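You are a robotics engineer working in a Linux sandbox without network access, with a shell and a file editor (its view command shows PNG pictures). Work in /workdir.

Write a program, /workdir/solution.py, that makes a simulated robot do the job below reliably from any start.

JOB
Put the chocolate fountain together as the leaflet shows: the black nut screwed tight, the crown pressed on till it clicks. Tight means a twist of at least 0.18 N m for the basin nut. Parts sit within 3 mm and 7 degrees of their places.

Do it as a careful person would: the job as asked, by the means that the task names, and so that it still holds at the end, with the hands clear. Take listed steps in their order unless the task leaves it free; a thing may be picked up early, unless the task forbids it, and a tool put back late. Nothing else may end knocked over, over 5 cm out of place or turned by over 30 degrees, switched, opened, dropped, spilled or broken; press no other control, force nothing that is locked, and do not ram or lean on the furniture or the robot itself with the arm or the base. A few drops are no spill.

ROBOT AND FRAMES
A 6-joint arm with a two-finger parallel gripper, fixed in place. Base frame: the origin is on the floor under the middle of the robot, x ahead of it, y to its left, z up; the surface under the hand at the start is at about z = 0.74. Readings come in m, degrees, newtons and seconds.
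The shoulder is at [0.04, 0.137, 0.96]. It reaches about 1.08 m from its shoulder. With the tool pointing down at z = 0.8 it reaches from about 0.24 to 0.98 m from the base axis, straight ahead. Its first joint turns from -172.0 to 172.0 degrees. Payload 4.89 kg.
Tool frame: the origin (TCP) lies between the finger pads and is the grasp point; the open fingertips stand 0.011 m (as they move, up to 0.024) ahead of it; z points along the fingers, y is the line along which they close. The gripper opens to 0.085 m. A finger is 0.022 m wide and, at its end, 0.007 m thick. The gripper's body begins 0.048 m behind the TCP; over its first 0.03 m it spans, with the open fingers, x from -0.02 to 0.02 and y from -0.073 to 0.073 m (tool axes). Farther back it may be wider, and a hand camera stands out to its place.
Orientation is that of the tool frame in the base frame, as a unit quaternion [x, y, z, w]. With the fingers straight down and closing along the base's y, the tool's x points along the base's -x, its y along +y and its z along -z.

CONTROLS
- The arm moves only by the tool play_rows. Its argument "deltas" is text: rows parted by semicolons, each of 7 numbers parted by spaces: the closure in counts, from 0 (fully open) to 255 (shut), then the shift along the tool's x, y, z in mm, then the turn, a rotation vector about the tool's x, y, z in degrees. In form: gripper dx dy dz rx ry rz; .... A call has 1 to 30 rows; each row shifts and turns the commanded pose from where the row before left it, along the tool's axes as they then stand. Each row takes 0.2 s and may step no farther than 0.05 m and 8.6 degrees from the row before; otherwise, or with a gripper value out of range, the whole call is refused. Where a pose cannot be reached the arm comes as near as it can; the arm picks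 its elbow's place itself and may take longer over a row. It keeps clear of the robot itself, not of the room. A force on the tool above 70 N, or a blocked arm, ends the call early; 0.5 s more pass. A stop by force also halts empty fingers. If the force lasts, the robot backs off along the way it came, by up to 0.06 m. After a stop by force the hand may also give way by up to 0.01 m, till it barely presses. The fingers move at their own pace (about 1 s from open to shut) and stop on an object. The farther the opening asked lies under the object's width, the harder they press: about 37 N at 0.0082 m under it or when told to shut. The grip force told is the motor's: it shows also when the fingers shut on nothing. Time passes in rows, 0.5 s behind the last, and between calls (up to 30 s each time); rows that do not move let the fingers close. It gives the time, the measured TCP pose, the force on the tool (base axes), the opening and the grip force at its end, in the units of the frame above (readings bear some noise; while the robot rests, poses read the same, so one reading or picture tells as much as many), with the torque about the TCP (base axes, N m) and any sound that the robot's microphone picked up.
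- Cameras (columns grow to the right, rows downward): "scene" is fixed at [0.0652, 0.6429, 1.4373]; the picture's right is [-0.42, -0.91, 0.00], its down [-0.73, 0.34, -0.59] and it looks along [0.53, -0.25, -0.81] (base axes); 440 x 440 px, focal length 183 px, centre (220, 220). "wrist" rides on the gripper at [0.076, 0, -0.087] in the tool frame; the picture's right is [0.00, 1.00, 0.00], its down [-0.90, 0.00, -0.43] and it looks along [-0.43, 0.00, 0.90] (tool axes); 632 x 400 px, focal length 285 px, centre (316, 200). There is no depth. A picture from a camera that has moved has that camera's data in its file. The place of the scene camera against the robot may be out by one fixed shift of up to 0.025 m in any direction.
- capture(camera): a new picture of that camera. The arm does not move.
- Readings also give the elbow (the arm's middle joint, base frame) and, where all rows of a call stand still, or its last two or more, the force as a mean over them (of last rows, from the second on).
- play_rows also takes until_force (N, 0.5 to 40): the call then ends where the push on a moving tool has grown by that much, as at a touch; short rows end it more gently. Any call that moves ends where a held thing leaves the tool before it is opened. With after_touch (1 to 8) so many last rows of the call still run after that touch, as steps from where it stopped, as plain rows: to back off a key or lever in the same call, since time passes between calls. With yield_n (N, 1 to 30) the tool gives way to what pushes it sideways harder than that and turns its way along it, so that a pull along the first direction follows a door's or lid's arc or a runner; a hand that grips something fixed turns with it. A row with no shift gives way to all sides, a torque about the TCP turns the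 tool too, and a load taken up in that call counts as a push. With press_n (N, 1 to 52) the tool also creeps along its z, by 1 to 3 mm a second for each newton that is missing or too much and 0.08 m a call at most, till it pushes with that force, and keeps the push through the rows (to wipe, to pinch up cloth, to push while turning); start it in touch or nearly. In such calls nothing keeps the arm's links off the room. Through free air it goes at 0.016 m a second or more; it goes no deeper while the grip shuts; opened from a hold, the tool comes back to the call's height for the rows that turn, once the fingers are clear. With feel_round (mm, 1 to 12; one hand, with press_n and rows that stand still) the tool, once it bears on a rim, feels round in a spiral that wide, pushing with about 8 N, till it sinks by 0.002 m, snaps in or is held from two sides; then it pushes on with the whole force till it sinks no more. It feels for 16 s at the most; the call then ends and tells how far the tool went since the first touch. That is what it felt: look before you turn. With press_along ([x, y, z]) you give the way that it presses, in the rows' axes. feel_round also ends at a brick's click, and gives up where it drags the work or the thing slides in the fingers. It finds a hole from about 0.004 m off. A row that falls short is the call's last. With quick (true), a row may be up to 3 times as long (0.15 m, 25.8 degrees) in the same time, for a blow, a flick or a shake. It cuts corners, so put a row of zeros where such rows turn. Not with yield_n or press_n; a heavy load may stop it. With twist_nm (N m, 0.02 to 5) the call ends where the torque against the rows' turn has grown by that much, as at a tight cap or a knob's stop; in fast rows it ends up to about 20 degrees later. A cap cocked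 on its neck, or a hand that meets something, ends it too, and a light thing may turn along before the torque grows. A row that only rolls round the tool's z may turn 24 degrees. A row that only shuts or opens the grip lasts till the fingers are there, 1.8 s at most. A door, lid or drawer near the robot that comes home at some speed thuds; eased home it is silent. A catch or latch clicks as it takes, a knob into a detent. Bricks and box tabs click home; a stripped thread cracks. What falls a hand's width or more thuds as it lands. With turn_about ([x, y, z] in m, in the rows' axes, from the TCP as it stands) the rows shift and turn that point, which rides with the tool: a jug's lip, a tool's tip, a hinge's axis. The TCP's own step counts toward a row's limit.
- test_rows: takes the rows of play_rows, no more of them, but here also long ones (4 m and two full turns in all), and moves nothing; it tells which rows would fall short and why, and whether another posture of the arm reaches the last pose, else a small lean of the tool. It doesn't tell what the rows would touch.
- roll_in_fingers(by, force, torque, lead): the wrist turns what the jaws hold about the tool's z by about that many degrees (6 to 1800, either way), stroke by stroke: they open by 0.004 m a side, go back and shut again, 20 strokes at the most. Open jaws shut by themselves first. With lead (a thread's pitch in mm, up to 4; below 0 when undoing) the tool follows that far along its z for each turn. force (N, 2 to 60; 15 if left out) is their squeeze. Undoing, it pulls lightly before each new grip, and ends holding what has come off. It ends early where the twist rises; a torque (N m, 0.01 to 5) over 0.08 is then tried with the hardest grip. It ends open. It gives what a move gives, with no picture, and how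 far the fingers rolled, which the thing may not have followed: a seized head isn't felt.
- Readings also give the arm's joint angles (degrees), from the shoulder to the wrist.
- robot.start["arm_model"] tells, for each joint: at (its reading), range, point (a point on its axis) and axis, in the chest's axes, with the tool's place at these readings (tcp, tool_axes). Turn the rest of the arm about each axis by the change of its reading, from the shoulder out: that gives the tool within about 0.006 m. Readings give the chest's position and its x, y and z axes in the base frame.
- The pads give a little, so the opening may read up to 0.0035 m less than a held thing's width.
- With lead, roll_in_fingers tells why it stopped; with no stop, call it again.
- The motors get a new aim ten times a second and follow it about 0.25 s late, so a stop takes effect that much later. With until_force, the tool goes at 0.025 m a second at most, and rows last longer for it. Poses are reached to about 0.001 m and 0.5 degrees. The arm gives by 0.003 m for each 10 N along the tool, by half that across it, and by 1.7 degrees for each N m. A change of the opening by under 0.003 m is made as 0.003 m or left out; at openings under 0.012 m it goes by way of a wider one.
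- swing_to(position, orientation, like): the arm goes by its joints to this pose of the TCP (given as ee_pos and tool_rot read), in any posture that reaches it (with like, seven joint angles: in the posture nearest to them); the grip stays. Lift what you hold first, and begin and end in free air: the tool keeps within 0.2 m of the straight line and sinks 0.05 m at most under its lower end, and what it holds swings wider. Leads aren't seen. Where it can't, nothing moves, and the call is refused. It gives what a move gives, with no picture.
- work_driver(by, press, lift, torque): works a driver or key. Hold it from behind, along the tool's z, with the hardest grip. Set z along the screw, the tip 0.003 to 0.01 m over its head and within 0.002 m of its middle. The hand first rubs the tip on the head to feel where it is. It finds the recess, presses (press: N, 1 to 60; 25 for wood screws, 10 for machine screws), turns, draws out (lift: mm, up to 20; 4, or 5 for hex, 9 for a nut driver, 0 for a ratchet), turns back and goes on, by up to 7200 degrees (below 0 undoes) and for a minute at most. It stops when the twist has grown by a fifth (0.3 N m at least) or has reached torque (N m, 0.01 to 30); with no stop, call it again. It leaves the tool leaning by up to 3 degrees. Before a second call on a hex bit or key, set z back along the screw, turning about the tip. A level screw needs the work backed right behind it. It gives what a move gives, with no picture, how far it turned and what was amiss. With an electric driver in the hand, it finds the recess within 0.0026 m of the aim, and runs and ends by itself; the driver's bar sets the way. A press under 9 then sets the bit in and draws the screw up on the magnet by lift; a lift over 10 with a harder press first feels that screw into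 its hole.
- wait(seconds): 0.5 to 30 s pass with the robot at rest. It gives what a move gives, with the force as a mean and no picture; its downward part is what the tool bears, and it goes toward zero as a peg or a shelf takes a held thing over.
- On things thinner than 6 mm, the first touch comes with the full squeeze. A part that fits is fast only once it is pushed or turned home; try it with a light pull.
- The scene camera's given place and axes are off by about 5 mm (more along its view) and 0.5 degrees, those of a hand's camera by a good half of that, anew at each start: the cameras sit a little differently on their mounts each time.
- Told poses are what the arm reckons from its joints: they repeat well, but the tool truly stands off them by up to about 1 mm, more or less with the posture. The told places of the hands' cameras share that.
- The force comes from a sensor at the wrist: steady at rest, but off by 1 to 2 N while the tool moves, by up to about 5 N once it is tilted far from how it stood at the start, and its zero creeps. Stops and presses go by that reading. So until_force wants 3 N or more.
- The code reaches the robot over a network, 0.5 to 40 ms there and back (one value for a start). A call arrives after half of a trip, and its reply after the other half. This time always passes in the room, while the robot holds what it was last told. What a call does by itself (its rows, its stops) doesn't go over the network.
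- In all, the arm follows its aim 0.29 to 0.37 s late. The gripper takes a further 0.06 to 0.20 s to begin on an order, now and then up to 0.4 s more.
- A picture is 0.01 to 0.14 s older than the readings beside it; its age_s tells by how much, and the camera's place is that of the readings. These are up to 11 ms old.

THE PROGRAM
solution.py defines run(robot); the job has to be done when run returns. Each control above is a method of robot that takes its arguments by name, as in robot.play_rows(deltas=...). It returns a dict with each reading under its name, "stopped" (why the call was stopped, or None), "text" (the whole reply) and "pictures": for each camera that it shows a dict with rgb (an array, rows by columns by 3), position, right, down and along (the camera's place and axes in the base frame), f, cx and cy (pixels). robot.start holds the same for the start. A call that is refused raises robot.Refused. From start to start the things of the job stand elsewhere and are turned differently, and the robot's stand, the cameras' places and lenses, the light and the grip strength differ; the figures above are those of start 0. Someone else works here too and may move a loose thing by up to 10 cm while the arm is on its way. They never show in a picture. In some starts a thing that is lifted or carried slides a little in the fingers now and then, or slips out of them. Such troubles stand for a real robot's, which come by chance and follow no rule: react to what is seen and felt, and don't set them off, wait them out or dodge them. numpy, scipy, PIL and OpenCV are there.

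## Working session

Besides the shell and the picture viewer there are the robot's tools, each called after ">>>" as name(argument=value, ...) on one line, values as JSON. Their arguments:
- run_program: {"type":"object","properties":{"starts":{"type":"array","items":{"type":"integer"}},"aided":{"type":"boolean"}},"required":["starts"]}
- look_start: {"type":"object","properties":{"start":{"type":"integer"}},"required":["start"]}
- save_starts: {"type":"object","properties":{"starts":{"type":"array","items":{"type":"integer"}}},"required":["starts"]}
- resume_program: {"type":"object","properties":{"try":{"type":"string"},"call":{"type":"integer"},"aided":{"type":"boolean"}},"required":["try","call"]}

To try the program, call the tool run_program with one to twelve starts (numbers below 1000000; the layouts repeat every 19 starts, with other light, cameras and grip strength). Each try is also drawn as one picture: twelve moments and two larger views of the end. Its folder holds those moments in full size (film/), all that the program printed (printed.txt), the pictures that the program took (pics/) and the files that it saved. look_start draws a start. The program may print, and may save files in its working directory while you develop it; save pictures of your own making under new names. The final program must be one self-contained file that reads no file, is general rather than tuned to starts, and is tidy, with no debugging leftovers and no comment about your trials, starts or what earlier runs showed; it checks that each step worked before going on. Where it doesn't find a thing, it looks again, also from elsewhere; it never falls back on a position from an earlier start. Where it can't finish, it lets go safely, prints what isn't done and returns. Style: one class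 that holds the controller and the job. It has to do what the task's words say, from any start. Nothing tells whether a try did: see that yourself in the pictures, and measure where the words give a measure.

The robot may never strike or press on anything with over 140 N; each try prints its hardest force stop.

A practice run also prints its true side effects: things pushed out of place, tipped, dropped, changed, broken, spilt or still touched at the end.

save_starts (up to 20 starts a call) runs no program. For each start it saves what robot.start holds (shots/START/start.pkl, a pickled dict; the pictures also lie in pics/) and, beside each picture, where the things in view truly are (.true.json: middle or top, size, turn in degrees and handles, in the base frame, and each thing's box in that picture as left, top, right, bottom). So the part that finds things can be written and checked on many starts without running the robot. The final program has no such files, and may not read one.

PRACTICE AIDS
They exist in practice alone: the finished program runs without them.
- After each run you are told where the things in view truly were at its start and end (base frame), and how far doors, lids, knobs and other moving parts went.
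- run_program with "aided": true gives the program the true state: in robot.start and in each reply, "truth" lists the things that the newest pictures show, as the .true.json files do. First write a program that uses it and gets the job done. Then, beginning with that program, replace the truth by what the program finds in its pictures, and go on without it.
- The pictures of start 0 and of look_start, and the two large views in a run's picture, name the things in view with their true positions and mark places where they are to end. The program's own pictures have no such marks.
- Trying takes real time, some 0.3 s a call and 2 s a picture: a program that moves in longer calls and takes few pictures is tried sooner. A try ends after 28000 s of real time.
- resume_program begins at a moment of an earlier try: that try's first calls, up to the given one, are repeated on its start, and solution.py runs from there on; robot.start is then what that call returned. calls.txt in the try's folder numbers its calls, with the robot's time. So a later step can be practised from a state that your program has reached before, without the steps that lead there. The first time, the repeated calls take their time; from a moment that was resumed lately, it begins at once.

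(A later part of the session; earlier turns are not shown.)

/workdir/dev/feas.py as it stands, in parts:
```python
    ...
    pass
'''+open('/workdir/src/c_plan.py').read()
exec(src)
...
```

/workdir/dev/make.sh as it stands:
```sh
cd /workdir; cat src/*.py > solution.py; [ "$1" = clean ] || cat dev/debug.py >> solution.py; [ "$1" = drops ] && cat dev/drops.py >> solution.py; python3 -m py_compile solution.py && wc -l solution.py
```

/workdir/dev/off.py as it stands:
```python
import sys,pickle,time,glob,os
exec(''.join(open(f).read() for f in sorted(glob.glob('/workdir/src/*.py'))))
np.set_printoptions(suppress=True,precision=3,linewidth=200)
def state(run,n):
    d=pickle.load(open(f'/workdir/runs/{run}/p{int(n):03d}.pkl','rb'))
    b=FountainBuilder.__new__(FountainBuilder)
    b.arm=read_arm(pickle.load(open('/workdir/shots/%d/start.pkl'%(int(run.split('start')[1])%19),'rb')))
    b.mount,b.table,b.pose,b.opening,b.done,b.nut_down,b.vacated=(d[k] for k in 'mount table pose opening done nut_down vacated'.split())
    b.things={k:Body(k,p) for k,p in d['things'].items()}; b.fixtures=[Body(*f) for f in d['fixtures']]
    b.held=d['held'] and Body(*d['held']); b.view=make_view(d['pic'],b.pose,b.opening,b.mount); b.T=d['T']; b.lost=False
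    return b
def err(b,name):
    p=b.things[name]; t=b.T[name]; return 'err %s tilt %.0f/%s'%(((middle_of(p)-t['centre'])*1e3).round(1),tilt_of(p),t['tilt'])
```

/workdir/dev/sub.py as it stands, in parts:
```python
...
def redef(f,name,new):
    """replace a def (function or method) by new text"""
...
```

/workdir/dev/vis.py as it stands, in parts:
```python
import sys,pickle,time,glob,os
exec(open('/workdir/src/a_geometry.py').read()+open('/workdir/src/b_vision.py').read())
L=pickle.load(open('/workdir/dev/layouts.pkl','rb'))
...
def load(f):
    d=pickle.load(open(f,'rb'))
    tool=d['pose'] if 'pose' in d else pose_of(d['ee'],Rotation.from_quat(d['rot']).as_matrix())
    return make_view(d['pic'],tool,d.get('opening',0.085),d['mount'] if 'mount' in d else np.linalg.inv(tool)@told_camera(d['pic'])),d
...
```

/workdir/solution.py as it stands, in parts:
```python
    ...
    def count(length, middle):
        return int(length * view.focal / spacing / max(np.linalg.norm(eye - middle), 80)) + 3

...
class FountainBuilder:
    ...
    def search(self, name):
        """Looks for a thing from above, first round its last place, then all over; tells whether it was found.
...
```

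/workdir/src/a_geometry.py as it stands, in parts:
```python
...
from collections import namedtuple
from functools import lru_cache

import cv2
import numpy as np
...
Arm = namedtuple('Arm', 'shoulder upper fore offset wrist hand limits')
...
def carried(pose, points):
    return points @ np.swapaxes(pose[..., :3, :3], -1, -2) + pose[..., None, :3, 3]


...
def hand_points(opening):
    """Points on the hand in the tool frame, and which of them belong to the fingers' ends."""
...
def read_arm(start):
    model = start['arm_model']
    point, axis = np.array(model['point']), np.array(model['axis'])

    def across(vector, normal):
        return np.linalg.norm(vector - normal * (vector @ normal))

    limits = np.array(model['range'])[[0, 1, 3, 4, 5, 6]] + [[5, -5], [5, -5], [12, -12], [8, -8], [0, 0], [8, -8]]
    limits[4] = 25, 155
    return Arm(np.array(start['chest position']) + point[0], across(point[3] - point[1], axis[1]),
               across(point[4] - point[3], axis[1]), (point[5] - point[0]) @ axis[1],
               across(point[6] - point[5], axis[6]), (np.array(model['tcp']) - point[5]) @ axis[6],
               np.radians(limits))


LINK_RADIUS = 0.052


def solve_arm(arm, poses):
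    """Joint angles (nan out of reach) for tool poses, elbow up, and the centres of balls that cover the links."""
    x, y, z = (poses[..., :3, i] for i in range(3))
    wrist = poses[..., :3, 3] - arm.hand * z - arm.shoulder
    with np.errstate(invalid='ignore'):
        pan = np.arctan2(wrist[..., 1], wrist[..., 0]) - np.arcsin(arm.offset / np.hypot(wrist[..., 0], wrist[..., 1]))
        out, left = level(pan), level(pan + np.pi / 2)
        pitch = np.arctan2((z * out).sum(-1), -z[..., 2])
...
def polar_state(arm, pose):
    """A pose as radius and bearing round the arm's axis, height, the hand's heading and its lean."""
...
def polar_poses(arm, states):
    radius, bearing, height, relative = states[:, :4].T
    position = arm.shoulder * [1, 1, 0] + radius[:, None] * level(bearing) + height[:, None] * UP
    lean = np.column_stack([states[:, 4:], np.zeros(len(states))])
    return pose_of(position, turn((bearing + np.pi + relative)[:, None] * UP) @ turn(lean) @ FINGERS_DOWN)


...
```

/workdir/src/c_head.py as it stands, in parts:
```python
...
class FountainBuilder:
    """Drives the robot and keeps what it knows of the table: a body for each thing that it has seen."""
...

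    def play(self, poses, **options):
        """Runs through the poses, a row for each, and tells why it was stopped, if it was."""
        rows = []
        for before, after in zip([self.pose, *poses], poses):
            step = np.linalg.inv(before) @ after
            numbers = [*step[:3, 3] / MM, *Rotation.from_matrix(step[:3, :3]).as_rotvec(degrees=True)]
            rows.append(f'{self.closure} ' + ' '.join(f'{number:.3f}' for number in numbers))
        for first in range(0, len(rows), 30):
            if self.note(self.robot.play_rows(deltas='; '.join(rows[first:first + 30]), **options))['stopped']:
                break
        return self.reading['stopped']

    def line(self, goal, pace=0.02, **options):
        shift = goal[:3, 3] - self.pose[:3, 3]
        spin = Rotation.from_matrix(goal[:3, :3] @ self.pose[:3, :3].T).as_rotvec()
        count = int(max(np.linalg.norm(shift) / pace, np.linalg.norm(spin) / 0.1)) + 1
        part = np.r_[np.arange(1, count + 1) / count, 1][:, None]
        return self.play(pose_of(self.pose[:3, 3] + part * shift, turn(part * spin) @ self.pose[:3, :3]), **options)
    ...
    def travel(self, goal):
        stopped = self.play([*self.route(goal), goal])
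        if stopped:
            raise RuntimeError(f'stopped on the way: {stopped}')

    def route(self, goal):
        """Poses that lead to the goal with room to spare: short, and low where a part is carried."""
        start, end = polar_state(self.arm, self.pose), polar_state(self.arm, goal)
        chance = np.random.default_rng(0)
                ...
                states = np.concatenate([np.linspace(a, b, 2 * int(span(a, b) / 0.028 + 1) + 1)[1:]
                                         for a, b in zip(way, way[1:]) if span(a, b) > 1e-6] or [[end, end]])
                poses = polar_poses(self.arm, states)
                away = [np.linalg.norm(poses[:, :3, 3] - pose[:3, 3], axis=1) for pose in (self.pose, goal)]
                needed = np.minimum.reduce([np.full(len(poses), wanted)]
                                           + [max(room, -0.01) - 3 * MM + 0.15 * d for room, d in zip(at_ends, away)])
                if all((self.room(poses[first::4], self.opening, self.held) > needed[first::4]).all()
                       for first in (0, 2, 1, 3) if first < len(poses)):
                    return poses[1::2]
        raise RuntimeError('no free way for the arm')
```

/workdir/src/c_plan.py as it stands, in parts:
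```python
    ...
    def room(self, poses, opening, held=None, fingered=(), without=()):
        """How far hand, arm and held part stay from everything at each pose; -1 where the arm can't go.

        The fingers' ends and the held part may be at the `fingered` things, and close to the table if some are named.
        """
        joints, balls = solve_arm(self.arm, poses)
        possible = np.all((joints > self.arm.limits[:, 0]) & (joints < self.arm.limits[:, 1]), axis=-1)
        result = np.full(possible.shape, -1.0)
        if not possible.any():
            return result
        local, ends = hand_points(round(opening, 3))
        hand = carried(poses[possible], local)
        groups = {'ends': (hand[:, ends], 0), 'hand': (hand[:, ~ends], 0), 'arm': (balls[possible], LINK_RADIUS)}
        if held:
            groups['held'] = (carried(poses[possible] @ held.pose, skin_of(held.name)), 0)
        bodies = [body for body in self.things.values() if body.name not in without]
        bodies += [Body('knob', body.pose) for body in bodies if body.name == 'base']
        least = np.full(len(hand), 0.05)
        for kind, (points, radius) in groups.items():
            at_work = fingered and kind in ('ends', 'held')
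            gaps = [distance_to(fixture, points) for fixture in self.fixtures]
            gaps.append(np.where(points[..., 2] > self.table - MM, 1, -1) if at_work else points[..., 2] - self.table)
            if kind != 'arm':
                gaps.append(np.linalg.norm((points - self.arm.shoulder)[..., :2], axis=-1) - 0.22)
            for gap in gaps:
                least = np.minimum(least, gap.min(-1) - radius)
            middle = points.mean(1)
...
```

```bash
cd /workdir; cat > /tmp/e.py <<'E'
exec(open('/workdir/dev/sub.py').read())
import os; os.chdir('/workdir')
E
cat dev/sub.py; python - <<'E'
import re
def sub(f,a,b):
    s=open(f).read(); assert s.count(a)==1,(f,a,s.count(a)); open(f,'w').write(s.replace(a,b))
g='/workdir/src/a_geometry.py'; h='/workdir/src/c_head.py'; p='/workdir/src/c_plan.py'
sub(g,"from functools import lru_cache\n","from functools import lru_cache\nfrom itertools import islice\n")
sub(g,"""[[5, -5], [5, -5], [12, -12], [8, -8], [0, 0], [8, -8]]
    limits[4] = 25, 155
""","""[[5, -5], [5, -5], [12, -12], [8, -42], [0, 0], [8, -8]]
    limits[4] = 25, 146
""")
sub(g,"""LINK_RADIUS = 0.052

""",'''LINK_RADIUS = 0.052
# Angles of the first joint, and the least ones of the second that keep the upper arm off the robot's own body.
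BODY_LIMIT = np.radians([[15, 27, 35, 48, 66, 118, 121], [-70, -27, -18, -14, -13, 4, 120]])


def within_limits(arm, joints):
    return (np.all((joints > arm.limits[:, 0]) & (joints < arm.limits[:, 1]), axis=-1)
            & (joints[..., 1] > np.interp(joints[..., 0], *BODY_LIMIT)))

''')
sub(p,"np.all((joints > self.arm.limits[:, 0]) & (joints < self.arm.limits[:, 1]), axis=-1)","within_limits(self.arm, joints)")
sub(h,'''    def play(self, poses, **options):
        """Runs through the poses, a row for each, and tells why it was stopped, if it was."""
        rows = []
''','''    def rows_through(self, poses):
        rows = []
''')
sub(h,'''for number in numbers))
        for first''','''for number in numbers))
        return rows

    def in_reach(self, poses):
        rows = self.rows_through(poses[::-(len(poses) // 30 + 1)][::-1])
        return 'fall short' not in self.robot.test_rows(deltas='; '.join(rows))['text']

    def play(self, poses, **options):
        """Runs through the poses, a row for each, and tells why it was stopped, if it was."""
        rows = self.rows_through(poses)
        for first''')
sub(h,'''        stopped = self.play([*self.route(goal), goal])
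        if stopped:
            raise RuntimeError(f'stopped on the way: {stopped}')

    def route(self, goal):
        """Poses that lead to the goal with room to spare: short, and low where a part is carried."""
''','''        route = next(filter(self.in_reach, islice(self.routes(goal), 15)), None)
        if not route:
            raise RuntimeError('no free way for the arm')
        if self.play(route) or np.linalg.norm((self.pose - goal)[:3, 3]) > 0.01:
            raise RuntimeError('the arm was held up on its way')

    def routes(self, goal):
        """Lists of poses that lead to the goal with room to spare: the short first, and low where a part is carried."""
''')
sub(h,'''                    return poses[1::2]
        raise RuntimeError('no free way for the arm')
''','''                    yield [*poses[1::2], goal]
''')
E
awk 'length>120' src/*.py
cat src/*.py > solution.py; cat >> solution.py <<'E'

import pickle,re
def run(robot):
    b=FountainBuilder(robot); rng=np.random.default_rng(2); n=0; tot=0
    s0=polar_state(b.arm,b.pose)
    for i in range(3000):
        lean=rng.uniform(0,1.3)*(rng.random()<0.8); a=rng.uniform(0,6.28)
        mid=np.array([0.62,rng.uniform(-1.2,2.3),rng.uniform(0.76,1.3),rng.uniform(-2.6,2.6),lean*np.cos(a),lean*np.sin(a)])
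        end=mid.copy(); end[0]=0.15 if rng.random()<.75 else 1.2
        st=np.r_[np.linspace(s0,np.r_[.62,s0[1:]],3)[1:],np.linspace(np.r_[.62,s0[1:]],mid,11)[1:],np.linspace(mid,end,19)[1:]]
        poses=polar_poses(b.arm,st)
        ok=b.room(poses,0.085)>0; k=np.argmin(ok) if not ok.all() else 30
        if k<13: continue
        try: r=robot.test_rows(deltas='; '.join(b.rows_through(poses[:k])))
        except robot.Refused as e: continue
        tot+=1
        m=re.search(r'\(row (\d+): ([^;]*);[^;]*',r['text'])
        if m:
            n+=1
            if n<8: print(np.degrees(solve_arm(b.arm,poses[int(m[1])-1])[0]).round(0),m[0])
        if tot==350: break
    print('short',n,'of',tot)
E
```

```text
def sub(f,a,b,c=1):
    f='/workdir/'+f; s=open(f).read(); assert s.count(a)>=1,(f,a); open(f,'w').write(s.replace(a,b,c))
def redef(f,name,new):
    """replace a def (function or method) by new text"""
    import re
    f='/workdir/'+f; L=open(f).read().split('\n')
    i=next(k for k,l in enumerate(L) if re.match(r'\s*def '+name+r'\(',l)); ind=len(L[i])-len(L[i].lstrip())
    j=i+1
    while j<len(L) and (not L[j].strip() or len(L[j])-len(L[j].lstrip())>ind): j+=1
    while not L[j-1].strip(): j-=1
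    if not new:
        while j<len(L)-1 and not L[j].strip(): j+=1
    open(f,'w').write('\n'.join(L[:i]+(new.strip('\n').split('\n') if new else [])+L[j:]))
```

>>> run_program(starts=[1,9,10,11], aided=true)

```text
start 1: the program ran to its end; ended at 7 s after 350 calls; force stops 0; side effects: none; picture: runs/032_start1/film.png
truly, at the start (base frame, m): fountain base middle [0.755, -0.069, 0.788], turned -123.0 degrees; fountain basin middle [0.676, 0.134, 0.761], turned 128.0 degrees; fountain tower middle [0.828, 0.218, 0.819], turned -139.0 degrees; white auger middle [1.13, -0.069, 0.835], turned -136.0 degrees; large fountain tier middle [0.866, -0.229, 0.761], turned 15.0 degrees; medium fountain tier middle [0.95, -0.023, 0.758], turned -144.0 degrees; small fountain tier middle [0.794, 0.355, 0.756], turned -144.0 degrees; basin nut middle [1.057, -0.129, 0.746], turned -168.0 degrees; fountain crown middle [0.827, 0.062, 0.756], turned -14.0 degrees; pink box lid flap middle [0.389, 0.233, 0.741], turned to 0.0 degrees (shut 90.0, open 0.0); pink box left lid wing middle [0.387, 0.372, 0.741], turned to 0.0 degrees (shut 90.0, open 0.0); pink box lid middle [0.316, 0.306, 0.741], turned to 0.0 degrees (shut 90.0, open 0.0); pink box right lid wing middle [0.25, 0.235, 0.741], turned to 0.0 degrees (shut 90.0, open 0.0); pink box back wall middle [0.241, 0.381, 0.741], turned to -0.0 degrees (shut 90.0, open 0.0); pink box left back ear middle [0.316, 0.457, 0.741], turned to 0.0 degrees (shut 90.0, open 0.0); pink box right back ear middle [0.165, 0.306, 0.741], turned to 0.0 degrees (shut 90.0, open 0.0)
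truly, at the end (base frame, m): fountain base middle [0.755, -0.069, 0.788], turned -123.0 degrees; fountain basin middle [0.676, 0.134, 0.761], turned 128.0 degrees; fountain tower middle [0.828, 0.218, 0.819], turned -139.0 degrees; white auger middle [1.13, -0.069, 0.835], turned -136.0 degrees; large fountain tier middle [0.866, -0.229, 0.761], turned 15.0 degrees; medium fountain tier middle [0.95, -0.023, 0.758], turned -144.0 degrees; small fountain tier middle [0.794, 0.355, 0.756], turned -144.0 degrees; basin nut middle [1.057, -0.129, 0.746], turned -168.0 degrees; fountain crown middle [0.827, 0.062, 0.756], turned -14.0 degrees; pink box lid flap middle [0.389, 0.233, 0.741], turned to 0.0 degrees (shut 90.0, open 0.0); pink box left lid wing middle [0.387, 0.372, 0.741], turned to 0.0 degrees (shut 90.0, open 0.0); pink box lid middle [0.316, 0.306, 0.741], turned to 0.0 degrees (shut 90.0, open 0.0); pink box right lid wing middle [0.25, 0.235, 0.741], turned to 0.0 degrees (shut 90.0, open 0.0); pink box back wall middle [0.241, 0.381, 0.741], turned to -0.0 degrees (shut 90.0, open 0.0); pink box left back ear middle [0.316, 0.457, 0.741], turned to 0.0 degrees (shut 90.0, open 0.0); pink box right back ear middle [0.165, 0.306, 0.741], turned to 0.0 degrees (shut 90.0, open 0.0)
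truly, parts that move: pink box lid flap turns from 90 (shut) to 0 (open) degrees: 0 at the start, 0 to 0 on the way, 0 at the end; pink box left lid wing turns from 90 (shut) to 0 (open) degrees: 0 at the start, 0 to 0 on the way, 0 at the end; pink box lid turns from 90 (shut) to 0 (open) degrees: 0 at the start, 0 to 0 on the way, 0 at the end; pink box right lid wing turns from 90 (shut) to 0 (open) degrees: 0 at the start, 0 to 0 on the way, 0 at the end; pink box back wall turns from 90 (shut) to 0 (open) degrees: -0 at the start, -0 to -0 on the way, -0 at the end; pink box left back ear turns from 90 (shut) to 0 (open) degrees: 0 at the start, 0 to 0 on the way, 0 at the end; pink box right back ear turns from 90 (shut) to 0 (open) degrees: 0 at the start, 0 to 0 on the way, 0 at the end
[ -87.  -24.   92.   39.   47. -104.] (row 22: the arm would meet the robot's body; short by 0.011 m and 0.0 degrees
[-92. -23.  96.  72.  90.  55.] (row 23: the arm would meet the robot's body; short by 0.016 m and 0.0 degrees
[-86. -16.  86.  57.  83. -98.] (row 23: the arm would meet the robot's body; short by 0.017 m and 0.0 degrees
short 3 of 350

start 9: the program ran to its end; ended at 10 s after 350 calls; force stops 0; side effects: none; picture: runs/032_start9/film.png
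truly, at the start (base frame, m): fountain base middle [0.468, 0.503, 0.788], turned 10.0 degrees; fountain basin middle [0.221, 0.48, 0.761], turned -57.0 degrees; fountain tower middle [0.251, 0.655, 0.819], turned -52.0 degrees; white auger middle [0.695, 0.721, 0.835], turned -100.0 degrees; large fountain tier middle [0.742, 0.572, 0.761], turned 167.0 degrees; medium fountain tier middle [0.584, 0.689, 0.758], turned -85.0 degrees; small fountain tier middle [0.457, 0.726, 0.756], turned -107.0 degrees; basin nut middle [0.618, 0.511, 0.746], turned 130.0 degrees; fountain crown middle [0.1, 0.67, 0.756], turned -46.0 degrees; pink box lid flap middle [0.01, 0.39, 0.741], turned to 0.0 degrees (shut 90.0, open 0.0)
truly, at the end (base frame, m): fountain base middle [0.468, 0.503, 0.788], turned 10.0 degrees; fountain basin middle [0.221, 0.48, 0.761], turned -57.0 degrees; fountain tower middle [0.251, 0.655, 0.819], turned -52.0 degrees; white auger middle [0.695, 0.721, 0.835], turned -100.0 degrees; large fountain tier middle [0.742, 0.572, 0.761], turned 167.0 degrees; medium fountain tier middle [0.584, 0.689, 0.758], turned -85.0 degrees; small fountain tier middle [0.457, 0.726, 0.756], turned -107.0 degrees; basin nut middle [0.618, 0.511, 0.746], turned 130.0 degrees; fountain crown middle [0.1, 0.67, 0.756], turned -46.0 degrees; pink box lid flap middle [0.01, 0.39, 0.741], turned to 0.0 degrees (shut 90.0, open 0.0)
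truly, parts that move: pink box lid flap turns from 90 (shut) to 0 (open) degrees: 0 at the start, 0 to 0 on the way, 0 at the end
[-83. -21.  91.  45.  45. -99.] (row 21: the arm would meet the robot's body; short by 0.008 m and 0.0 degrees
[-90. -20.  93.  74.  90.  57.] (row 22: the arm would meet the robot's body; short by 0.022 m and 0.0 degrees
[ -80.  -25.   91.   66.   90. -166.] (row 24: the arm would meet the robot's body; short by 0.02 m and 0.0 degrees
[-86. -17.  86.  57.  83. -98.] (row 23: the arm would meet the robot's body; short by 0.009 m and 0.0 degrees
short 4 of 350

start 10: the program ran to its end; ended at 14 s after 350 calls; force stops 0; side effects: none; picture: runs/032_start10/film.png
truly, at the start (base frame, m): fountain base middle [0.376, 0.485, 0.788], turned 11.0 degrees; fountain basin middle [0.152, 0.427, 0.761], turned 132.0 degrees; fountain tower middle [0.107, 0.695, 0.819], turned -55.0 degrees; large fountain tier middle [0.636, 0.484, 0.761], turned 14.0 degrees; medium fountain tier middle [0.474, 0.672, 0.758], turned -114.0 degrees; small fountain tier middle [0.334, 0.634, 0.756], turned -75.0 degrees; basin nut middle [0.506, 0.541, 0.746], turned -110.0 degrees; fountain crown middle [0.23, 0.619, 0.756], turned 122.0 degrees; pink box left lid wing middle [-0.189, 0.487, 0.741], turned to 0.0 degrees (shut 90.0, open 0.0); pink box lid flap middle [-0.09, 0.39, 0.741], turned to 0.0 degrees (shut 90.0, open 0.0); pink box lid middle [-0.192, 0.39, 0.741], turned to 0.0 degrees (shut 90.0, open 0.0)
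truly, at the end (base frame, m): fountain base middle [0.376, 0.485, 0.788], turned 11.0 degrees; fountain basin middle [0.152, 0.427, 0.761], turned 132.0 degrees; fountain tower middle [0.107, 0.695, 0.819], turned -55.0 degrees; large fountain tier middle [0.636, 0.484, 0.761], turned 14.0 degrees; medium fountain tier middle [0.474, 0.672, 0.758], turned -114.0 degrees; small fountain tier middle [0.334, 0.634, 0.756], turned -75.0 degrees; basin nut middle [0.506, 0.541, 0.746], turned -110.0 degrees; fountain crown middle [0.23, 0.619, 0.756], turned 122.0 degrees; pink box left lid wing middle [-0.189, 0.487, 0.741], turned to 0.0 degrees (shut 90.0, open 0.0); pink box lid flap middle [-0.09, 0.39, 0.741], turned to 0.0 degrees (shut 90.0, open 0.0); pink box lid middle [-0.192, 0.39, 0.741], turned to 0.0 degrees (shut 90.0, open 0.0)
truly, parts that move: pink box left lid wing turns from 90 (shut) to 0 (open) degrees: 0 at the start, 0 to 0 on the way, 0 at the end; pink box lid flap turns from 90 (shut) to 0 (open) degrees: 0 at the start, 0 to 0 on the way, 0 at the end; pink box lid turns from 90 (shut) to 0 (open) degrees: 0 at the start, 0 to 0 on the way, 0 at the end
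[-83. -21.  91.  45.  45. -99.] (row 21: the arm would meet the robot's body; short by 0.007 m and 0.0 degrees
[-90. -20.  93.  74.  90.  57.] (row 22: the arm would meet the robot's body; short by 0.023 m and 0.0 degrees
[ -80.  -25.   91.   66.   90. -166.] (row 24: the arm would meet the robot's body; short by 0.023 m and 0.0 degrees
[-86. -16.  86.  57.  83. -98.] (row 23: the arm would meet the robot's body; short by 0.008 m and 0.0 degrees
short 4 of 350

start 11: the program ran to its end; ended at 4 s after 350 calls; force stops 0; side effects: none; picture: runs/032_start11/film.png
truly, at the start (base frame, m): fountain base middle [0.442, 0.509, 0.788], turned -158.0 degrees; fountain basin middle [0.2, 0.492, 0.761], turned -103.0 degrees; fountain tower middle [0.204, 0.645, 0.819], turned 38.0 degrees; white auger middle [0.675, 0.712, 0.835], turned -73.0 degrees; large fountain tier middle [0.692, 0.58, 0.761], turned -171.0 degrees; medium fountain tier middle [0.518, 0.698, 0.758], turned 146.0 degrees; small fountain tier middle [0.373, 0.7, 0.756], turned -86.0 degrees; basin nut middle [0.472, 0.33, 0.746], turned -180.0 degrees; fountain crown middle [0.123, 0.762, 0.756], turned 25.0 degrees; pink box lid flap middle [-0.04, 0.39, 0.741], turned to 0.0 degrees (shut 90.0, open 0.0)
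truly, at the end (base frame, m): fountain base middle [0.442, 0.509, 0.788], turned -158.0 degrees; fountain basin middle [0.2, 0.492, 0.761], turned -103.0 degrees; fountain tower middle [0.204, 0.645, 0.819], turned 38.0 degrees; white auger middle [0.675, 0.712, 0.835], turned -73.0 degrees; large fountain tier middle [0.692, 0.58, 0.761], turned -171.0 degrees; medium fountain tier middle [0.518, 0.698, 0.758], turned 146.0 degrees; small fountain tier middle [0.373, 0.7, 0.756], turned -86.0 degrees; basin nut middle [0.472, 0.33, 0.746], turned -180.0 degrees; fountain crown middle [0.123, 0.762, 0.756], turned 25.0 degrees; pink box lid flap middle [-0.04, 0.39, 0.741], turned to 0.0 degrees (shut 90.0, open 0.0)
truly, parts that move: pink box lid flap turns from 90 (shut) to 0 (open) degrees: 0 at the start, 0 to 0 on the way, 0 at the end
[-83. -21.  91.  45.  45. -99.] (row 21: the arm would meet the robot's body; short by 0.009 m and 0.0 degrees
[-90. -20.  93.  74.  90.  57.] (row 22: the arm would meet the robot's body; short by 0.028 m and 0.0 degrees
[ -80.  -25.   91.   66.   90. -166.] (row 24: the arm would meet the robot's body; short by 0.027 m and 0.0 degrees
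[-86. -16.  86.  57.  83. -98.] (row 23: the arm would meet the robot's body; short by 0.012 m and 0.0 degrees
short 4 of 350
```

```bash
cd /workdir; cat > dev/t34.py <<'E'
exec(open('/workdir/dev/off.py').read())
import re,collections
G=[];B=[]
for run in ('031_start56','031_start0'):
    arm,out=pickle.load(open(f'/workdir/runs/{run}/probe.pkl','rb')); arm=Arm(*arm)
    for poses,text in out:
        m=re.search(r'\(row (\d+): ([^;]*);',text)
        k=int(m[1])-1 if m else 30
        j,_=solve_arm(arm,poses); G+=list(j[:k])
        if m and 'body' in m[2] and k>0:
            hand=carried(poses[k],hand_points(0.085)[0]); col=np.linalg.norm((hand-arm.shoulder)[...,:2],axis=-1).min(-1)-0.22
            if col>0 and j[k,4]<2.55 and j[k,3]<4: B.append(j[k])
G=np.degrees(G); B=np.degrees(B)
for lo in [*range(20,44,3),*range(44,116,8),*range(116,130,2)]:
    w=3 if lo<44 else 8 if lo<116 else 2
    b=B[(B[:,0]>lo)&(B[:,0]<lo+w)]; g=G[(G[:,0]>lo)&(G[:,0]<lo+w)]
    print(lo,lo+w,'bad max',b[:,1].max().round(1) if len(b) else None,'good min',g[:,1].min().round(1) if len(g) else None)
E
python dev/t34.py
```

```text
20 23 bad max -9.3 good min -57.8
23 26 bad max -21.6 good min -61.8
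26 29 bad max None good min -46.5
29 32 bad max 28.2 good min -62.7
32 35 bad max -23.3 good min -22.4
35 38 bad max 7.8 good min -20.6
38 41 bad max -5.9 good min nan
41 44 bad max 15.5 good min -18.3
44 52 bad max -17.7 good min -17.4
52 60 bad max 18.7 good min -16.9
60 68 bad max 18.8 good min -16.7
68 76 bad max 36.8 good min nan
76 84 bad max 24.1 good min -13.5
84 92 bad max 18.5 good min nan
92 100 bad max 27.7 good min -8.7
100 108 bad max 16.6 good min nan
108 116 bad max -0.9 good min -2.5
116 118 bad max 0.7 good min 0.6
118 120 bad max 1.6 good min 1.7
120 122 bad max 2.2 good min 2.1
122 124 bad max 5.2 good min 4.4
124 126 bad max 50.3 good min 9.8
126 128 bad max 50.8 good min None
128 130 bad max 47.5 good min None
```

```bash
cd /workdir; python - <<'E'
exec(open('/workdir/dev/sub.py').read())
g='src/a_geometry.py'; p='src/c_plan.py'
redef(g,'within_limits','')
sub(g,"BODY_LIMIT = np.radians([[15, 27, 35, 48, 66, 118, 121], [-70, -27, -18, -14, -13, 4, 120]])","BODY_LIMIT = np.radians([[18, 28, 40, 64, 120, 122], [-70, -24, -17, -15, 4, 120]])")
sub(p,"within_limits(self.arm, joints)","np.all((joints > self.arm.limits[:, 0]) & (joints < self.arm.limits[:, 1]), axis=-1)")
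sub(p,"        least = np.full(len(hand), 0.05)\n","        pan, lift = joints[possible][:, :2].T\n        least = np.minimum(self.arm.upper * (lift - np.interp(pan, *BODY_LIMIT)), 0.05)\n")
E
grep -n -A6 "^LINK_RADIUS" src/a_geometry.py; awk 'length>120' src/*.py; bash dev/make.sh; grep -n "route" dev/debug.py dev/drops.py
```

```text
289:LINK_RADIUS = 0.052
290-# Angles of the first joint, and the least ones of the second that keep the upper arm off the robot's own body.
291-BODY_LIMIT = np.radians([[18, 28, 40, 64, 120, 122], [-70, -24, -17, -15, 4, 120]])
292-
293-
294-def solve_arm(arm, poses):
295-    """Joint angles (nan out of reach) for tool poses, elbow up, and the centres of balls that cover the links."""
1619 solution.py
```

>>> run_program(starts=[56,59,60,61,62,63,64,65], aided=true)

```text
start 56: the program ran to its end; ended at 659 s after 319 calls; force stops 0; side effects: none; picture: runs/033_start56/film.png
truly, at the start (base frame, m): fountain base middle [0.307, 0.449, 0.788], turned 14.0 degrees; fountain basin middle [0.065, 0.559, 0.761], turned -101.0 degrees; fountain tower middle [0.041, 0.72, 0.819], turned 0.0 degrees; white auger middle [0.62, 0.673, 0.835], turned -118.0 degrees; large fountain tier middle [0.593, 0.451, 0.761], turned 119.0 degrees; medium fountain tier middle [0.488, 0.636, 0.758], turned -115.0 degrees; small fountain tier middle [0.266, 0.668, 0.756], turned -84.0 degrees; fountain crown middle [0.143, 0.731, 0.756], turned -96.0 degrees; pink box lid flap middle [-0.14, 0.39, 0.741], turned to 0.0 degrees (shut 90.0, open 0.0); pink box left lid wing middle [-0.239, 0.487, 0.741], turned to 0.0 degrees (shut 90.0, open 0.0); pink box lid middle [-0.242, 0.39, 0.741], turned to 0.0 degrees (shut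 90.0, open 0.0); pink box right lid wing middle [-0.239, 0.293, 0.741], turned to 0.0 degrees (shut 90.0, open 0.0); pink box back wall middle [-0.349, 0.39, 0.741], turned to -0.0 degrees (shut 90.0, open 0.0); pink box left back ear middle [-0.35, 0.497, 0.741], turned to 0.0 degrees (shut 90.0, open 0.0); pink box right back ear middle [-0.35, 0.283, 0.741], turned to 0.0 degrees (shut 90.0, open 0.0); pink box middle [-0.462, 0.39, 0.741], turned -90.0 degrees
truly, at the end (base frame, m): fountain basin middle [0.307, 0.452, 0.836], turned -104.0 degrees; white auger middle [0.306, 0.452, 0.908], turned -118.0 degrees; large fountain tier middle [0.308, 0.452, 0.869], turned 120.0 degrees; medium fountain tier middle [0.307, 0.452, 0.908], turned -178.0 degrees; small fountain tier middle [0.307, 0.452, 0.943], turned -24.0 degrees; fountain crown middle [0.307, 0.452, 0.982], turned -120.0 degrees
truly, parts that move: pink box lid flap turns from 90 (shut) to 0 (open) degrees: 0 at the start, 0 to 0 on the way, 0 at the end; pink box left lid wing turns from 90 (shut) to 0 (open) degrees: 0 at the start, 0 to 0 on the way, 0 at the end; pink box lid turns from 90 (shut) to 0 (open) degrees: 0 at the start, 0 to 0 on the way, 0 at the end; pink box right lid wing turns from 90 (shut) to 0 (open) degrees: 0 at the start, 0 to 0 on the way, 0 at the end; pink box back wall turns from 90 (shut) to 0 (open) degrees: -0 at the start, -0 to -0 on the way, -0 at the end; pink box left back ear turns from 90 (shut) to 0 (open) degrees: 0 at the start, 0 to 0 on the way, 0 at the end; pink box right back ear turns from 90 (shut) to 0 (open) degrees: 0 at the start, 0 to 0 on the way, 0 at the end; pink box left side turns from 90 (shut) to 0 (open) degrees: 0 at the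 start, 0 to 0 on the way, 0 at the end
Trouble: the basin slipped out of the fingers.
The basin is in place.
The nut is in place.
The tower is in place.
The auger is in place.
Trouble: the large tier slipped out of the fingers.
The large tier is in place.
The medium tier is in place.
The small tier is in place.
The crown is in place.
The fountain is together.

start 59: the program ran to its end; ended at 680 s after 327 calls; force stops 0; side effects: none; picture: runs/033_start59/film.png
truly, at the start (base frame, m): fountain base middle [0.555, 0.533, 0.788], turned -5.0 degrees; fountain basin middle [0.341, 0.505, 0.761], turned -18.0 degrees; fountain tower middle [0.356, 0.662, 0.819], turned -64.0 degrees; white auger middle [0.806, 0.686, 0.835], turned -61.0 degrees; large fountain tier middle [0.744, 0.517, 0.761], turned -111.0 degrees; medium fountain tier middle [0.666, 0.71, 0.758], turned -98.0 degrees; small fountain tier middle [0.531, 0.712, 0.756], turned -43.0 degrees; basin nut middle [0.567, 0.391, 0.746], turned 109.0 degrees; fountain crown middle [0.269, 0.774, 0.756], turned -18.0 degrees
truly, at the end (base frame, m): fountain base middle [0.553, 0.532, 0.788], turned -10.0 degrees; fountain basin middle [0.555, 0.535, 0.836], turned -37.0 degrees; fountain tower middle [0.555, 0.535, 0.897], turned -75.0 degrees; white auger middle [0.554, 0.535, 0.908], turned -63.0 degrees; large fountain tier middle [0.555, 0.535, 0.869], turned -147.0 degrees; medium fountain tier middle [0.554, 0.535, 0.907], turned 170.0 degrees; small fountain tier middle [0.555, 0.535, 0.942], turned 45.0 degrees; fountain crown middle [0.555, 0.535, 0.982], turned -48.0 degrees
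truly, parts that move: pink box lid flap turns from 90 (shut) to 0 (open) degrees: 0 at the start, 0 to 0 on the way, 0 at the end; pink box left lid wing turns from 90 (shut) to 0 (open) degrees: 0 at the start, 0 to 0 on the way, 0 at the end; pink box lid turns from 90 (shut) to 0 (open) degrees: 0 at the start, 0 to 0 on the way, 0 at the end; pink box right lid wing turns from 90 (shut) to 0 (open) degrees: 0 at the start, 0 to 0 on the way, 0 at the end; pink box left back ear turns from 90 (shut) to 0 (open) degrees: 0 at the start, 0 to 0 on the way, 0 at the end; pink box back wall turns from 90 (shut) to 0 (open) degrees: -0 at the start, -0 to -0 on the way, -0 at the end
The basin is in place.
The nut is in place.
The tower is in place.
The auger is in place.
Trouble: the large tier slipped out of the fingers.
The large tier is in place.
Trouble: the medium tier slipped out of the fingers.
The medium tier is in place.
The small tier is in place.
The crown is in place.
The fountain is together.

start 60: the program ran to its end; ended at 628 s after 300 calls; force stops 0; side effects: none; picture: runs/033_start60/film.png
truly, at the start (base frame, m): fountain base middle [0.47, 0.525, 0.788], turned 3.0 degrees; fountain basin middle [0.245, 0.456, 0.761], turned 99.0 degrees; fountain tower middle [0.238, 0.873, 0.819], turned -166.0 degrees; white auger middle [0.756, 0.656, 0.835], turned -104.0 degrees; large fountain tier middle [0.729, 0.49, 0.761], turned -41.0 degrees; medium fountain tier middle [0.612, 0.667, 0.758], turned -87.0 degrees; small fountain tier middle [0.448, 0.69, 0.756], turned -122.0 degrees; basin nut middle [0.584, 0.415, 0.746], turned -119.0 degrees; fountain crown middle [0.322, 0.669, 0.756], turned 131.0 degrees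; pink box lid flap middle [0.01, 0.39, 0.741], turned to 0.0 degrees (shut 90.0, open 0.0)
truly, at the end (base frame, m): fountain base middle [0.469, 0.525, 0.788], turned -5.0 degrees; fountain basin middle [0.469, 0.528, 0.836], turned 96.0 degrees; fountain tower middle [0.47, 0.527, 0.897], turned 164.0 degrees; white auger middle [0.469, 0.527, 0.908], turned -103.0 degrees; large fountain tier middle [0.47, 0.527, 0.869], turned -45.0 degrees; medium fountain tier middle [0.47, 0.528, 0.907], turned -162.0 degrees; small fountain tier middle [0.47, 0.527, 0.943], turned -114.0 degrees; fountain crown middle [0.47, 0.527, 0.982], turned 109.0 degrees
truly, parts that move: pink box lid flap turns from 90 (shut) to 0 (open) degrees: 0 at the start, 0 to 0 on the way, 0 at the end; pink box left lid wing turns from 90 (shut) to 0 (open) degrees: 0 at the start, 0 to 0 on the way, 0 at the end; pink box lid turns from 90 (shut) to 0 (open) degrees: 0 at the start, 0 to 0 on the way, 0 at the end; pink box right lid wing turns from 90 (shut) to 0 (open) degrees: 0 at the start, 0 to 0 on the way, 0 at the end; pink box left back ear turns from 90 (shut) to 0 (open) degrees: 0 at the start, 0 to 0 on the way, 0 at the end; pink box back wall turns from 90 (shut) to 0 (open) degrees: -0 at the start, -0 to -0 on the way, -0 at the end; pink box right back ear turns from 90 (shut) to 0 (open) degrees: 0 at the start, 0 to 0 on the way, 0 at the end
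The basin is in place.
The nut is in place.
The tower is in place.
The auger is in place.
Trouble: the large tier slipped out of the fingers.
The large tier is in place.
The medium tier is in place.
The small tier is in place.
The crown is in place.
The fountain is together.

start 61: the program ran to its end; ended at 622 s after 304 calls; force stops 0; side effects: none; picture: runs/033_start61/film.png
truly, at the start (base frame, m): fountain base middle [0.542, 0.44, 0.788], turned 137.0 degrees; fountain basin middle [0.294, 0.413, 0.761], turned -41.0 degrees; fountain tower middle [0.318, 0.678, 0.819], turned 151.0 degrees; white auger middle [0.786, 0.736, 0.835], turned -86.0 degrees; large fountain tier middle [0.815, 0.591, 0.761], turned -103.0 degrees; medium fountain tier middle [0.626, 0.631, 0.758], turned -89.0 degrees; small fountain tier middle [0.458, 0.66, 0.756], turned 23.0 degrees; basin nut middle [0.685, 0.507, 0.746], turned -163.0 degrees; fountain crown middle [0.192, 0.725, 0.756], turned -173.0 degrees
truly, at the end (base frame, m): fountain base middle [0.542, 0.44, 0.788], turned 129.0 degrees; fountain basin middle [0.54, 0.437, 0.836], turned -62.0 degrees; fountain tower middle [0.541, 0.438, 0.897], turned 121.0 degrees; white auger middle [0.54, 0.438, 0.908], turned -93.0 degrees; large fountain tier middle [0.541, 0.438, 0.869], turned 166.0 degrees; medium fountain tier middle [0.541, 0.438, 0.908], turned -21.0 degrees; small fountain tier middle [0.541, 0.438, 0.943], turned 8.0 degrees; fountain crown middle [0.541, 0.438, 0.982], turned 150.0 degrees
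truly, parts that move: pink box lid flap turns from 90 (shut) to 0 (open) degrees: 0 at the start, 0 to 0 on the way, 0 at the end; pink box left lid wing turns from 90 (shut) to 0 (open) degrees: 0 at the start, 0 to 0 on the way, 0 at the end; pink box lid turns from 90 (shut) to 0 (open) degrees: 0 at the start, 0 to 0 on the way, 0 at the end; pink box right lid wing turns from 90 (shut) to 0 (open) degrees: 0 at the start, 0 to 0 on the way, 0 at the end; pink box left back ear turns from 90 (shut) to 0 (open) degrees: 0 at the start, 0 to 0 on the way, 0 at the end; pink box back wall turns from 90 (shut) to 0 (open) degrees: -0 at the start, -0 to -0 on the way, -0 at the end; pink box right back ear turns from 90 (shut) to 0 (open) degrees: 0 at the start, 0 to 0 on the way, 0 at the end
The basin is in place.
The nut is in place.
The tower is in place.
The auger is in place.
Trouble: the large tier slipped out of the fingers.
The large tier is in place.
The medium tier is in place.
The small tier is in place.
The crown is in place.
The fountain is together.

start 62: the program ran to its end; ended at 611 s after 284 calls; force stops 0; side effects: none; picture: runs/033_start62/film.png
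truly, at the start (base frame, m): fountain base middle [0.383, 0.553, 0.788], turned 1.0 degrees; fountain basin middle [0.134, 0.558, 0.761], turned -120.0 degrees; fountain tower middle [0.052, 0.796, 0.819], turned -43.0 degrees; white auger middle [0.592, 0.679, 0.835], turned -70.0 degrees; large fountain tier middle [0.576, 0.471, 0.761], turned -3.0 degrees; medium fountain tier middle [0.473, 0.709, 0.758], turned -86.0 degrees; small fountain tier middle [0.326, 0.717, 0.756], turned -96.0 degrees; basin nut middle [0.686, 0.726, 0.746], turned -64.0 degrees; fountain crown middle [0.14, 0.728, 0.756], turned -86.0 degrees; pink box left lid wing middle [-0.189, 0.487, 0.741], turned to 0.0 degrees (shut 90.0, open 0.0); pink box left back ear middle [-0.3, 0.497, 0.741], turned to 0.0 degrees (shut 90.0, open 0.0); box leaflet middle [-0.41, 0.709, 0.873], turned 0.0 degrees; pink box lid middle [-0.192, 0.39, 0.741], turned to 0.0 degrees (shut 90.0, open 0.0); pink box lid flap middle [-0.09, 0.39, 0.741], turned to 0.0 degrees (shut 90.0, open 0.0); pink box back wall middle [-0.299, 0.39, 0.741], turned to -0.0 degrees (shut 90.0, open 0.0); pink box left side middle [-0.412, 0.497, 0.741], turned to 0.0 degrees (shut 90.0, open 0.0)
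truly, at the end (base frame, m): fountain base middle [0.382, 0.552, 0.788], turned -5.0 degrees; fountain basin middle [0.382, 0.555, 0.836], turned -151.0 degrees; fountain tower middle [0.38, 0.556, 0.897], turned -83.0 degrees; white auger middle [0.381, 0.556, 0.908], turned -70.0 degrees; large fountain tier middle [0.38, 0.555, 0.869], turned 1.0 degrees; medium fountain tier middle [0.38, 0.556, 0.908], turned -12.0 degrees; small fountain tier middle [0.38, 0.556, 0.943], turned -150.0 degrees; fountain crown middle [0.38, 0.556, 0.982], turned -118.0 degrees
truly, parts that move: pink box left lid wing turns from 90 (shut) to 0 (open) degrees: 0 at the start, 0 to 0 on the way, 0 at the end; pink box left back ear turns from 90 (shut) to 0 (open) degrees: 0 at the start, 0 to 0 on the way, 0 at the end; pink box lid turns from 90 (shut) to 0 (open) degrees: 0 at the start, 0 to 0 on the way, 0 at the end; pink box lid flap turns from 90 (shut) to 0 (open) degrees: 0 at the start, 0 to 0 on the way, 0 at the end; pink box back wall turns from 90 (shut) to 0 (open) degrees: -0 at the start, -0 to -0 on the way, -0 at the end; pink box left side turns from 90 (shut) to 0 (open) degrees: 0 at the start, 0 to 0 on the way, 0 at the end; pink box right lid wing turns from 90 (shut) to 0 (open) degrees: 0 at the start, 0 to 0 on the way, 0 at the end; pink box right back ear turns from 90 (shut) to 0 (open) degrees: 0 at the start, 0 to 0 on the way, 0 at the end
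The basin is in place.
The nut is in place.
The tower is in place.
The auger is in place.
The large tier is in place.
Trouble: no free way for the arm.
The medium tier is in place.
The small tier is in place.
The crown is in place.
The fountain is together.

start 63: the program ran to its end; ended at 627 s after 304 calls; force stops 0; side effects: none; picture: runs/033_start63/film.png
truly, at the start (base frame, m): fountain base middle [0.392, 0.601, 0.788], turned -179.0 degrees; fountain basin middle [0.176, 0.618, 0.761], turned 178.0 degrees; fountain tower middle [0.509, 0.591, 0.819], turned -15.0 degrees; white auger middle [0.724, 0.742, 0.835], turned -98.0 degrees; large fountain tier middle [0.705, 0.593, 0.761], turned -160.0 degrees; medium fountain tier middle [0.518, 0.745, 0.758], turned -88.0 degrees; small fountain tier middle [0.32, 0.747, 0.756], turned 2.0 degrees; basin nut middle [0.593, 0.446, 0.746], turned -32.0 degrees; fountain crown middle [0.111, 0.798, 0.756], turned -114.0 degrees; pink box lid flap middle [-0.04, 0.44, 0.741], turned to 0.0 degrees (shut 90.0, open 0.0); pink box lid middle [-0.142, 0.44, 0.741], turned to 0.0 degrees (shut 90.0, open 0.0); pink box right lid wing middle [-0.139, 0.343, 0.741], turned to 0.0 degrees (shut 90.0, open 0.0)
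truly, at the end (base frame, m): fountain base middle [0.392, 0.601, 0.788], turned 177.0 degrees; fountain basin middle [0.392, 0.598, 0.836], turned 159.0 degrees; fountain tower middle [0.393, 0.598, 0.897], turned 37.0 degrees; white auger middle [0.392, 0.599, 0.908], turned -82.0 degrees; large fountain tier middle [0.393, 0.599, 0.869], turned -144.0 degrees; medium fountain tier middle [0.393, 0.598, 0.908], turned -152.0 degrees; small fountain tier middle [0.393, 0.598, 0.942], turned 99.0 degrees; fountain crown middle [0.393, 0.598, 0.982], turned -139.0 degrees
truly, parts that move: pink box lid flap turns from 90 (shut) to 0 (open) degrees: 0 at the start, 0 to 0 on the way, 0 at the end; pink box lid turns from 90 (shut) to 0 (open) degrees: 0 at the start, 0 to 0 on the way, 0 at the end; pink box right lid wing turns from 90 (shut) to 0 (open) degrees: 0 at the start, 0 to 0 on the way, 0 at the end; pink box left lid wing turns from 90 (shut) to 0 (open) degrees: 0 at the start, 0 to 0 on the way, 0 at the end; pink box back wall turns from 90 (shut) to 0 (open) degrees: -0 at the start, -0 to -0 on the way, -0 at the end; pink box left back ear turns from 90 (shut) to 0 (open) degrees: 0 at the start, 0 to 0 on the way, 0 at the end; pink box right back ear turns from 90 (shut) to 0 (open) degrees: 0 at the start, 0 to 0 on the way, 0 at the end
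The basin is in place.
The nut is in place.
Trouble: the tower slipped out of the fingers.
The tower is in place.
The auger is in place.
The large tier is in place.
The medium tier is in place.
The small tier is in place.
The crown is in place.
The fountain is together.

start 64: the program ran to its end; ended at 581 s after 274 calls; force stops 0; side effects: none; picture: runs/033_start64/film.png
truly, at the start (base frame, m): fountain base middle [0.483, 0.542, 0.788], turned 126.0 degrees; fountain basin middle [0.193, 0.504, 0.761], turned -173.0 degrees; fountain tower middle [0.183, 0.843, 0.819], turned 58.0 degrees; white auger middle [0.669, 0.704, 0.835], turned -113.0 degrees; large fountain tier middle [0.693, 0.566, 0.761], turned -87.0 degrees; medium fountain tier middle [0.534, 0.713, 0.758], turned 8.0 degrees; small fountain tier middle [0.206, 0.672, 0.756], turned -160.0 degrees; basin nut middle [0.566, 0.323, 0.746], turned 79.0 degrees; fountain crown middle [0.032, 0.628, 0.756], turned -128.0 degrees; pink box lid flap middle [-0.04, 0.39, 0.741], turned to 0.0 degrees (shut 90.0, open 0.0)
truly, at the end (base frame, m): fountain base middle [0.483, 0.542, 0.788], turned 126.0 degrees; fountain basin middle [0.481, 0.54, 0.836], turned 172.0 degrees; fountain tower middle [0.481, 0.54, 0.897], turned 21.0 degrees; white auger middle [0.48, 0.54, 0.908], turned -113.0 degrees; large fountain tier middle [0.481, 0.54, 0.869], turned -117.0 degrees; medium fountain tier middle [0.481, 0.54, 0.908], turned 68.0 degrees; small fountain tier middle [0.481, 0.54, 0.942], turned 171.0 degrees; fountain crown middle [0.481, 0.54, 0.982], turned -173.0 degrees
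truly, parts that move: pink box lid flap turns from 90 (shut) to 0 (open) degrees: 0 at the start, 0 to 0 on the way, 0 at the end; pink box left lid wing turns from 90 (shut) to 0 (open) degrees: 0 at the start, 0 to 0 on the way, 0 at the end; pink box lid turns from 90 (shut) to 0 (open) degrees: 0 at the start, 0 to 0 on the way, 0 at the end; pink box right lid wing turns from 90 (shut) to 0 (open) degrees: 0 at the start, 0 to 0 on the way, 0 at the end; pink box left back ear turns from 90 (shut) to 0 (open) degrees: 0 at the start, 0 to 0 on the way, 0 at the end; pink box back wall turns from 90 (shut) to 0 (open) degrees: -0 at the start, -0 to -0 on the way, -0 at the end
The basin is in place.
The nut is in place.
The tower is in place.
The auger is in place.
The large tier is in place.
The medium tier is in place.
The small tier is in place.
The crown is in place.
The fountain is together.

start 65: the program ran to its end; ended at 589 s after 281 calls; force stops 0; side effects: none; picture: runs/033_start65/film.png
truly, at the start (base frame, m): fountain base middle [0.405, 0.542, 0.788], turned -12.0 degrees; fountain basin middle [0.171, 0.453, 0.761], turned -63.0 degrees; fountain tower middle [0.265, 0.631, 0.819], turned 117.0 degrees; white auger middle [0.713, 0.678, 0.835], turned -71.0 degrees; large fountain tier middle [0.672, 0.43, 0.761], turned -151.0 degrees; medium fountain tier middle [0.584, 0.661, 0.758], turned -85.0 degrees; small fountain tier middle [0.4, 0.721, 0.756], turned -114.0 degrees; basin nut middle [0.544, 0.493, 0.746], turned 16.0 degrees; fountain crown middle [0.11, 0.724, 0.756], turned 172.0 degrees; pink box lid flap middle [-0.04, 0.39, 0.741], turned to 0.0 degrees (shut 90.0, open 0.0); pink box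 left lid wing middle [-0.139, 0.487, 0.741], turned to 0.0 degrees (shut 90.0, open 0.0); pink box lid middle [-0.142, 0.39, 0.741], turned to 0.0 degrees (shut 90.0, open 0.0)
truly, at the end (base frame, m): fountain base middle [0.404, 0.541, 0.788], turned -21.0 degrees; fountain basin middle [0.406, 0.544, 0.836], turned -98.0 degrees; fountain tower middle [0.404, 0.545, 0.897], turned 102.0 degrees; white auger middle [0.404, 0.544, 0.908], turned -64.0 degrees; large fountain tier middle [0.404, 0.545, 0.869], turned -128.0 degrees; medium fountain tier middle [0.404, 0.545, 0.907], turned -138.0 degrees; small fountain tier middle [0.404, 0.545, 0.943], turned 96.0 degrees; fountain crown middle [0.404, 0.545, 0.982], turned 142.0 degrees
truly, parts that move: pink box lid flap turns from 90 (shut) to 0 (open) degrees: 0 at the start, 0 to 0 on the way, 0 at the end; pink box left lid wing turns from 90 (shut) to 0 (open) degrees: 0 at the start, 0 to 0 on the way, 0 at the end; pink box lid turns from 90 (shut) to 0 (open) degrees: 0 at the start, 0 to 0 on the way, 0 at the end; pink box left back ear turns from 90 (shut) to 0 (open) degrees: 0 at the start, 0 to 0 on the way, 0 at the end; pink box back wall turns from 90 (shut) to 0 (open) degrees: -0 at the start, -0 to -0 on the way, -0 at the end; pink box right lid wing turns from 90 (shut) to 0 (open) degrees: 0 at the start, 0 to 0 on the way, 0 at the end
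The basin is in place.
The nut is in place.
The tower is in place.
The auger is in place.
The large tier is in place.
The medium tier is in place.
The small tier is in place.
The crown is in place.
The fountain is together.
```

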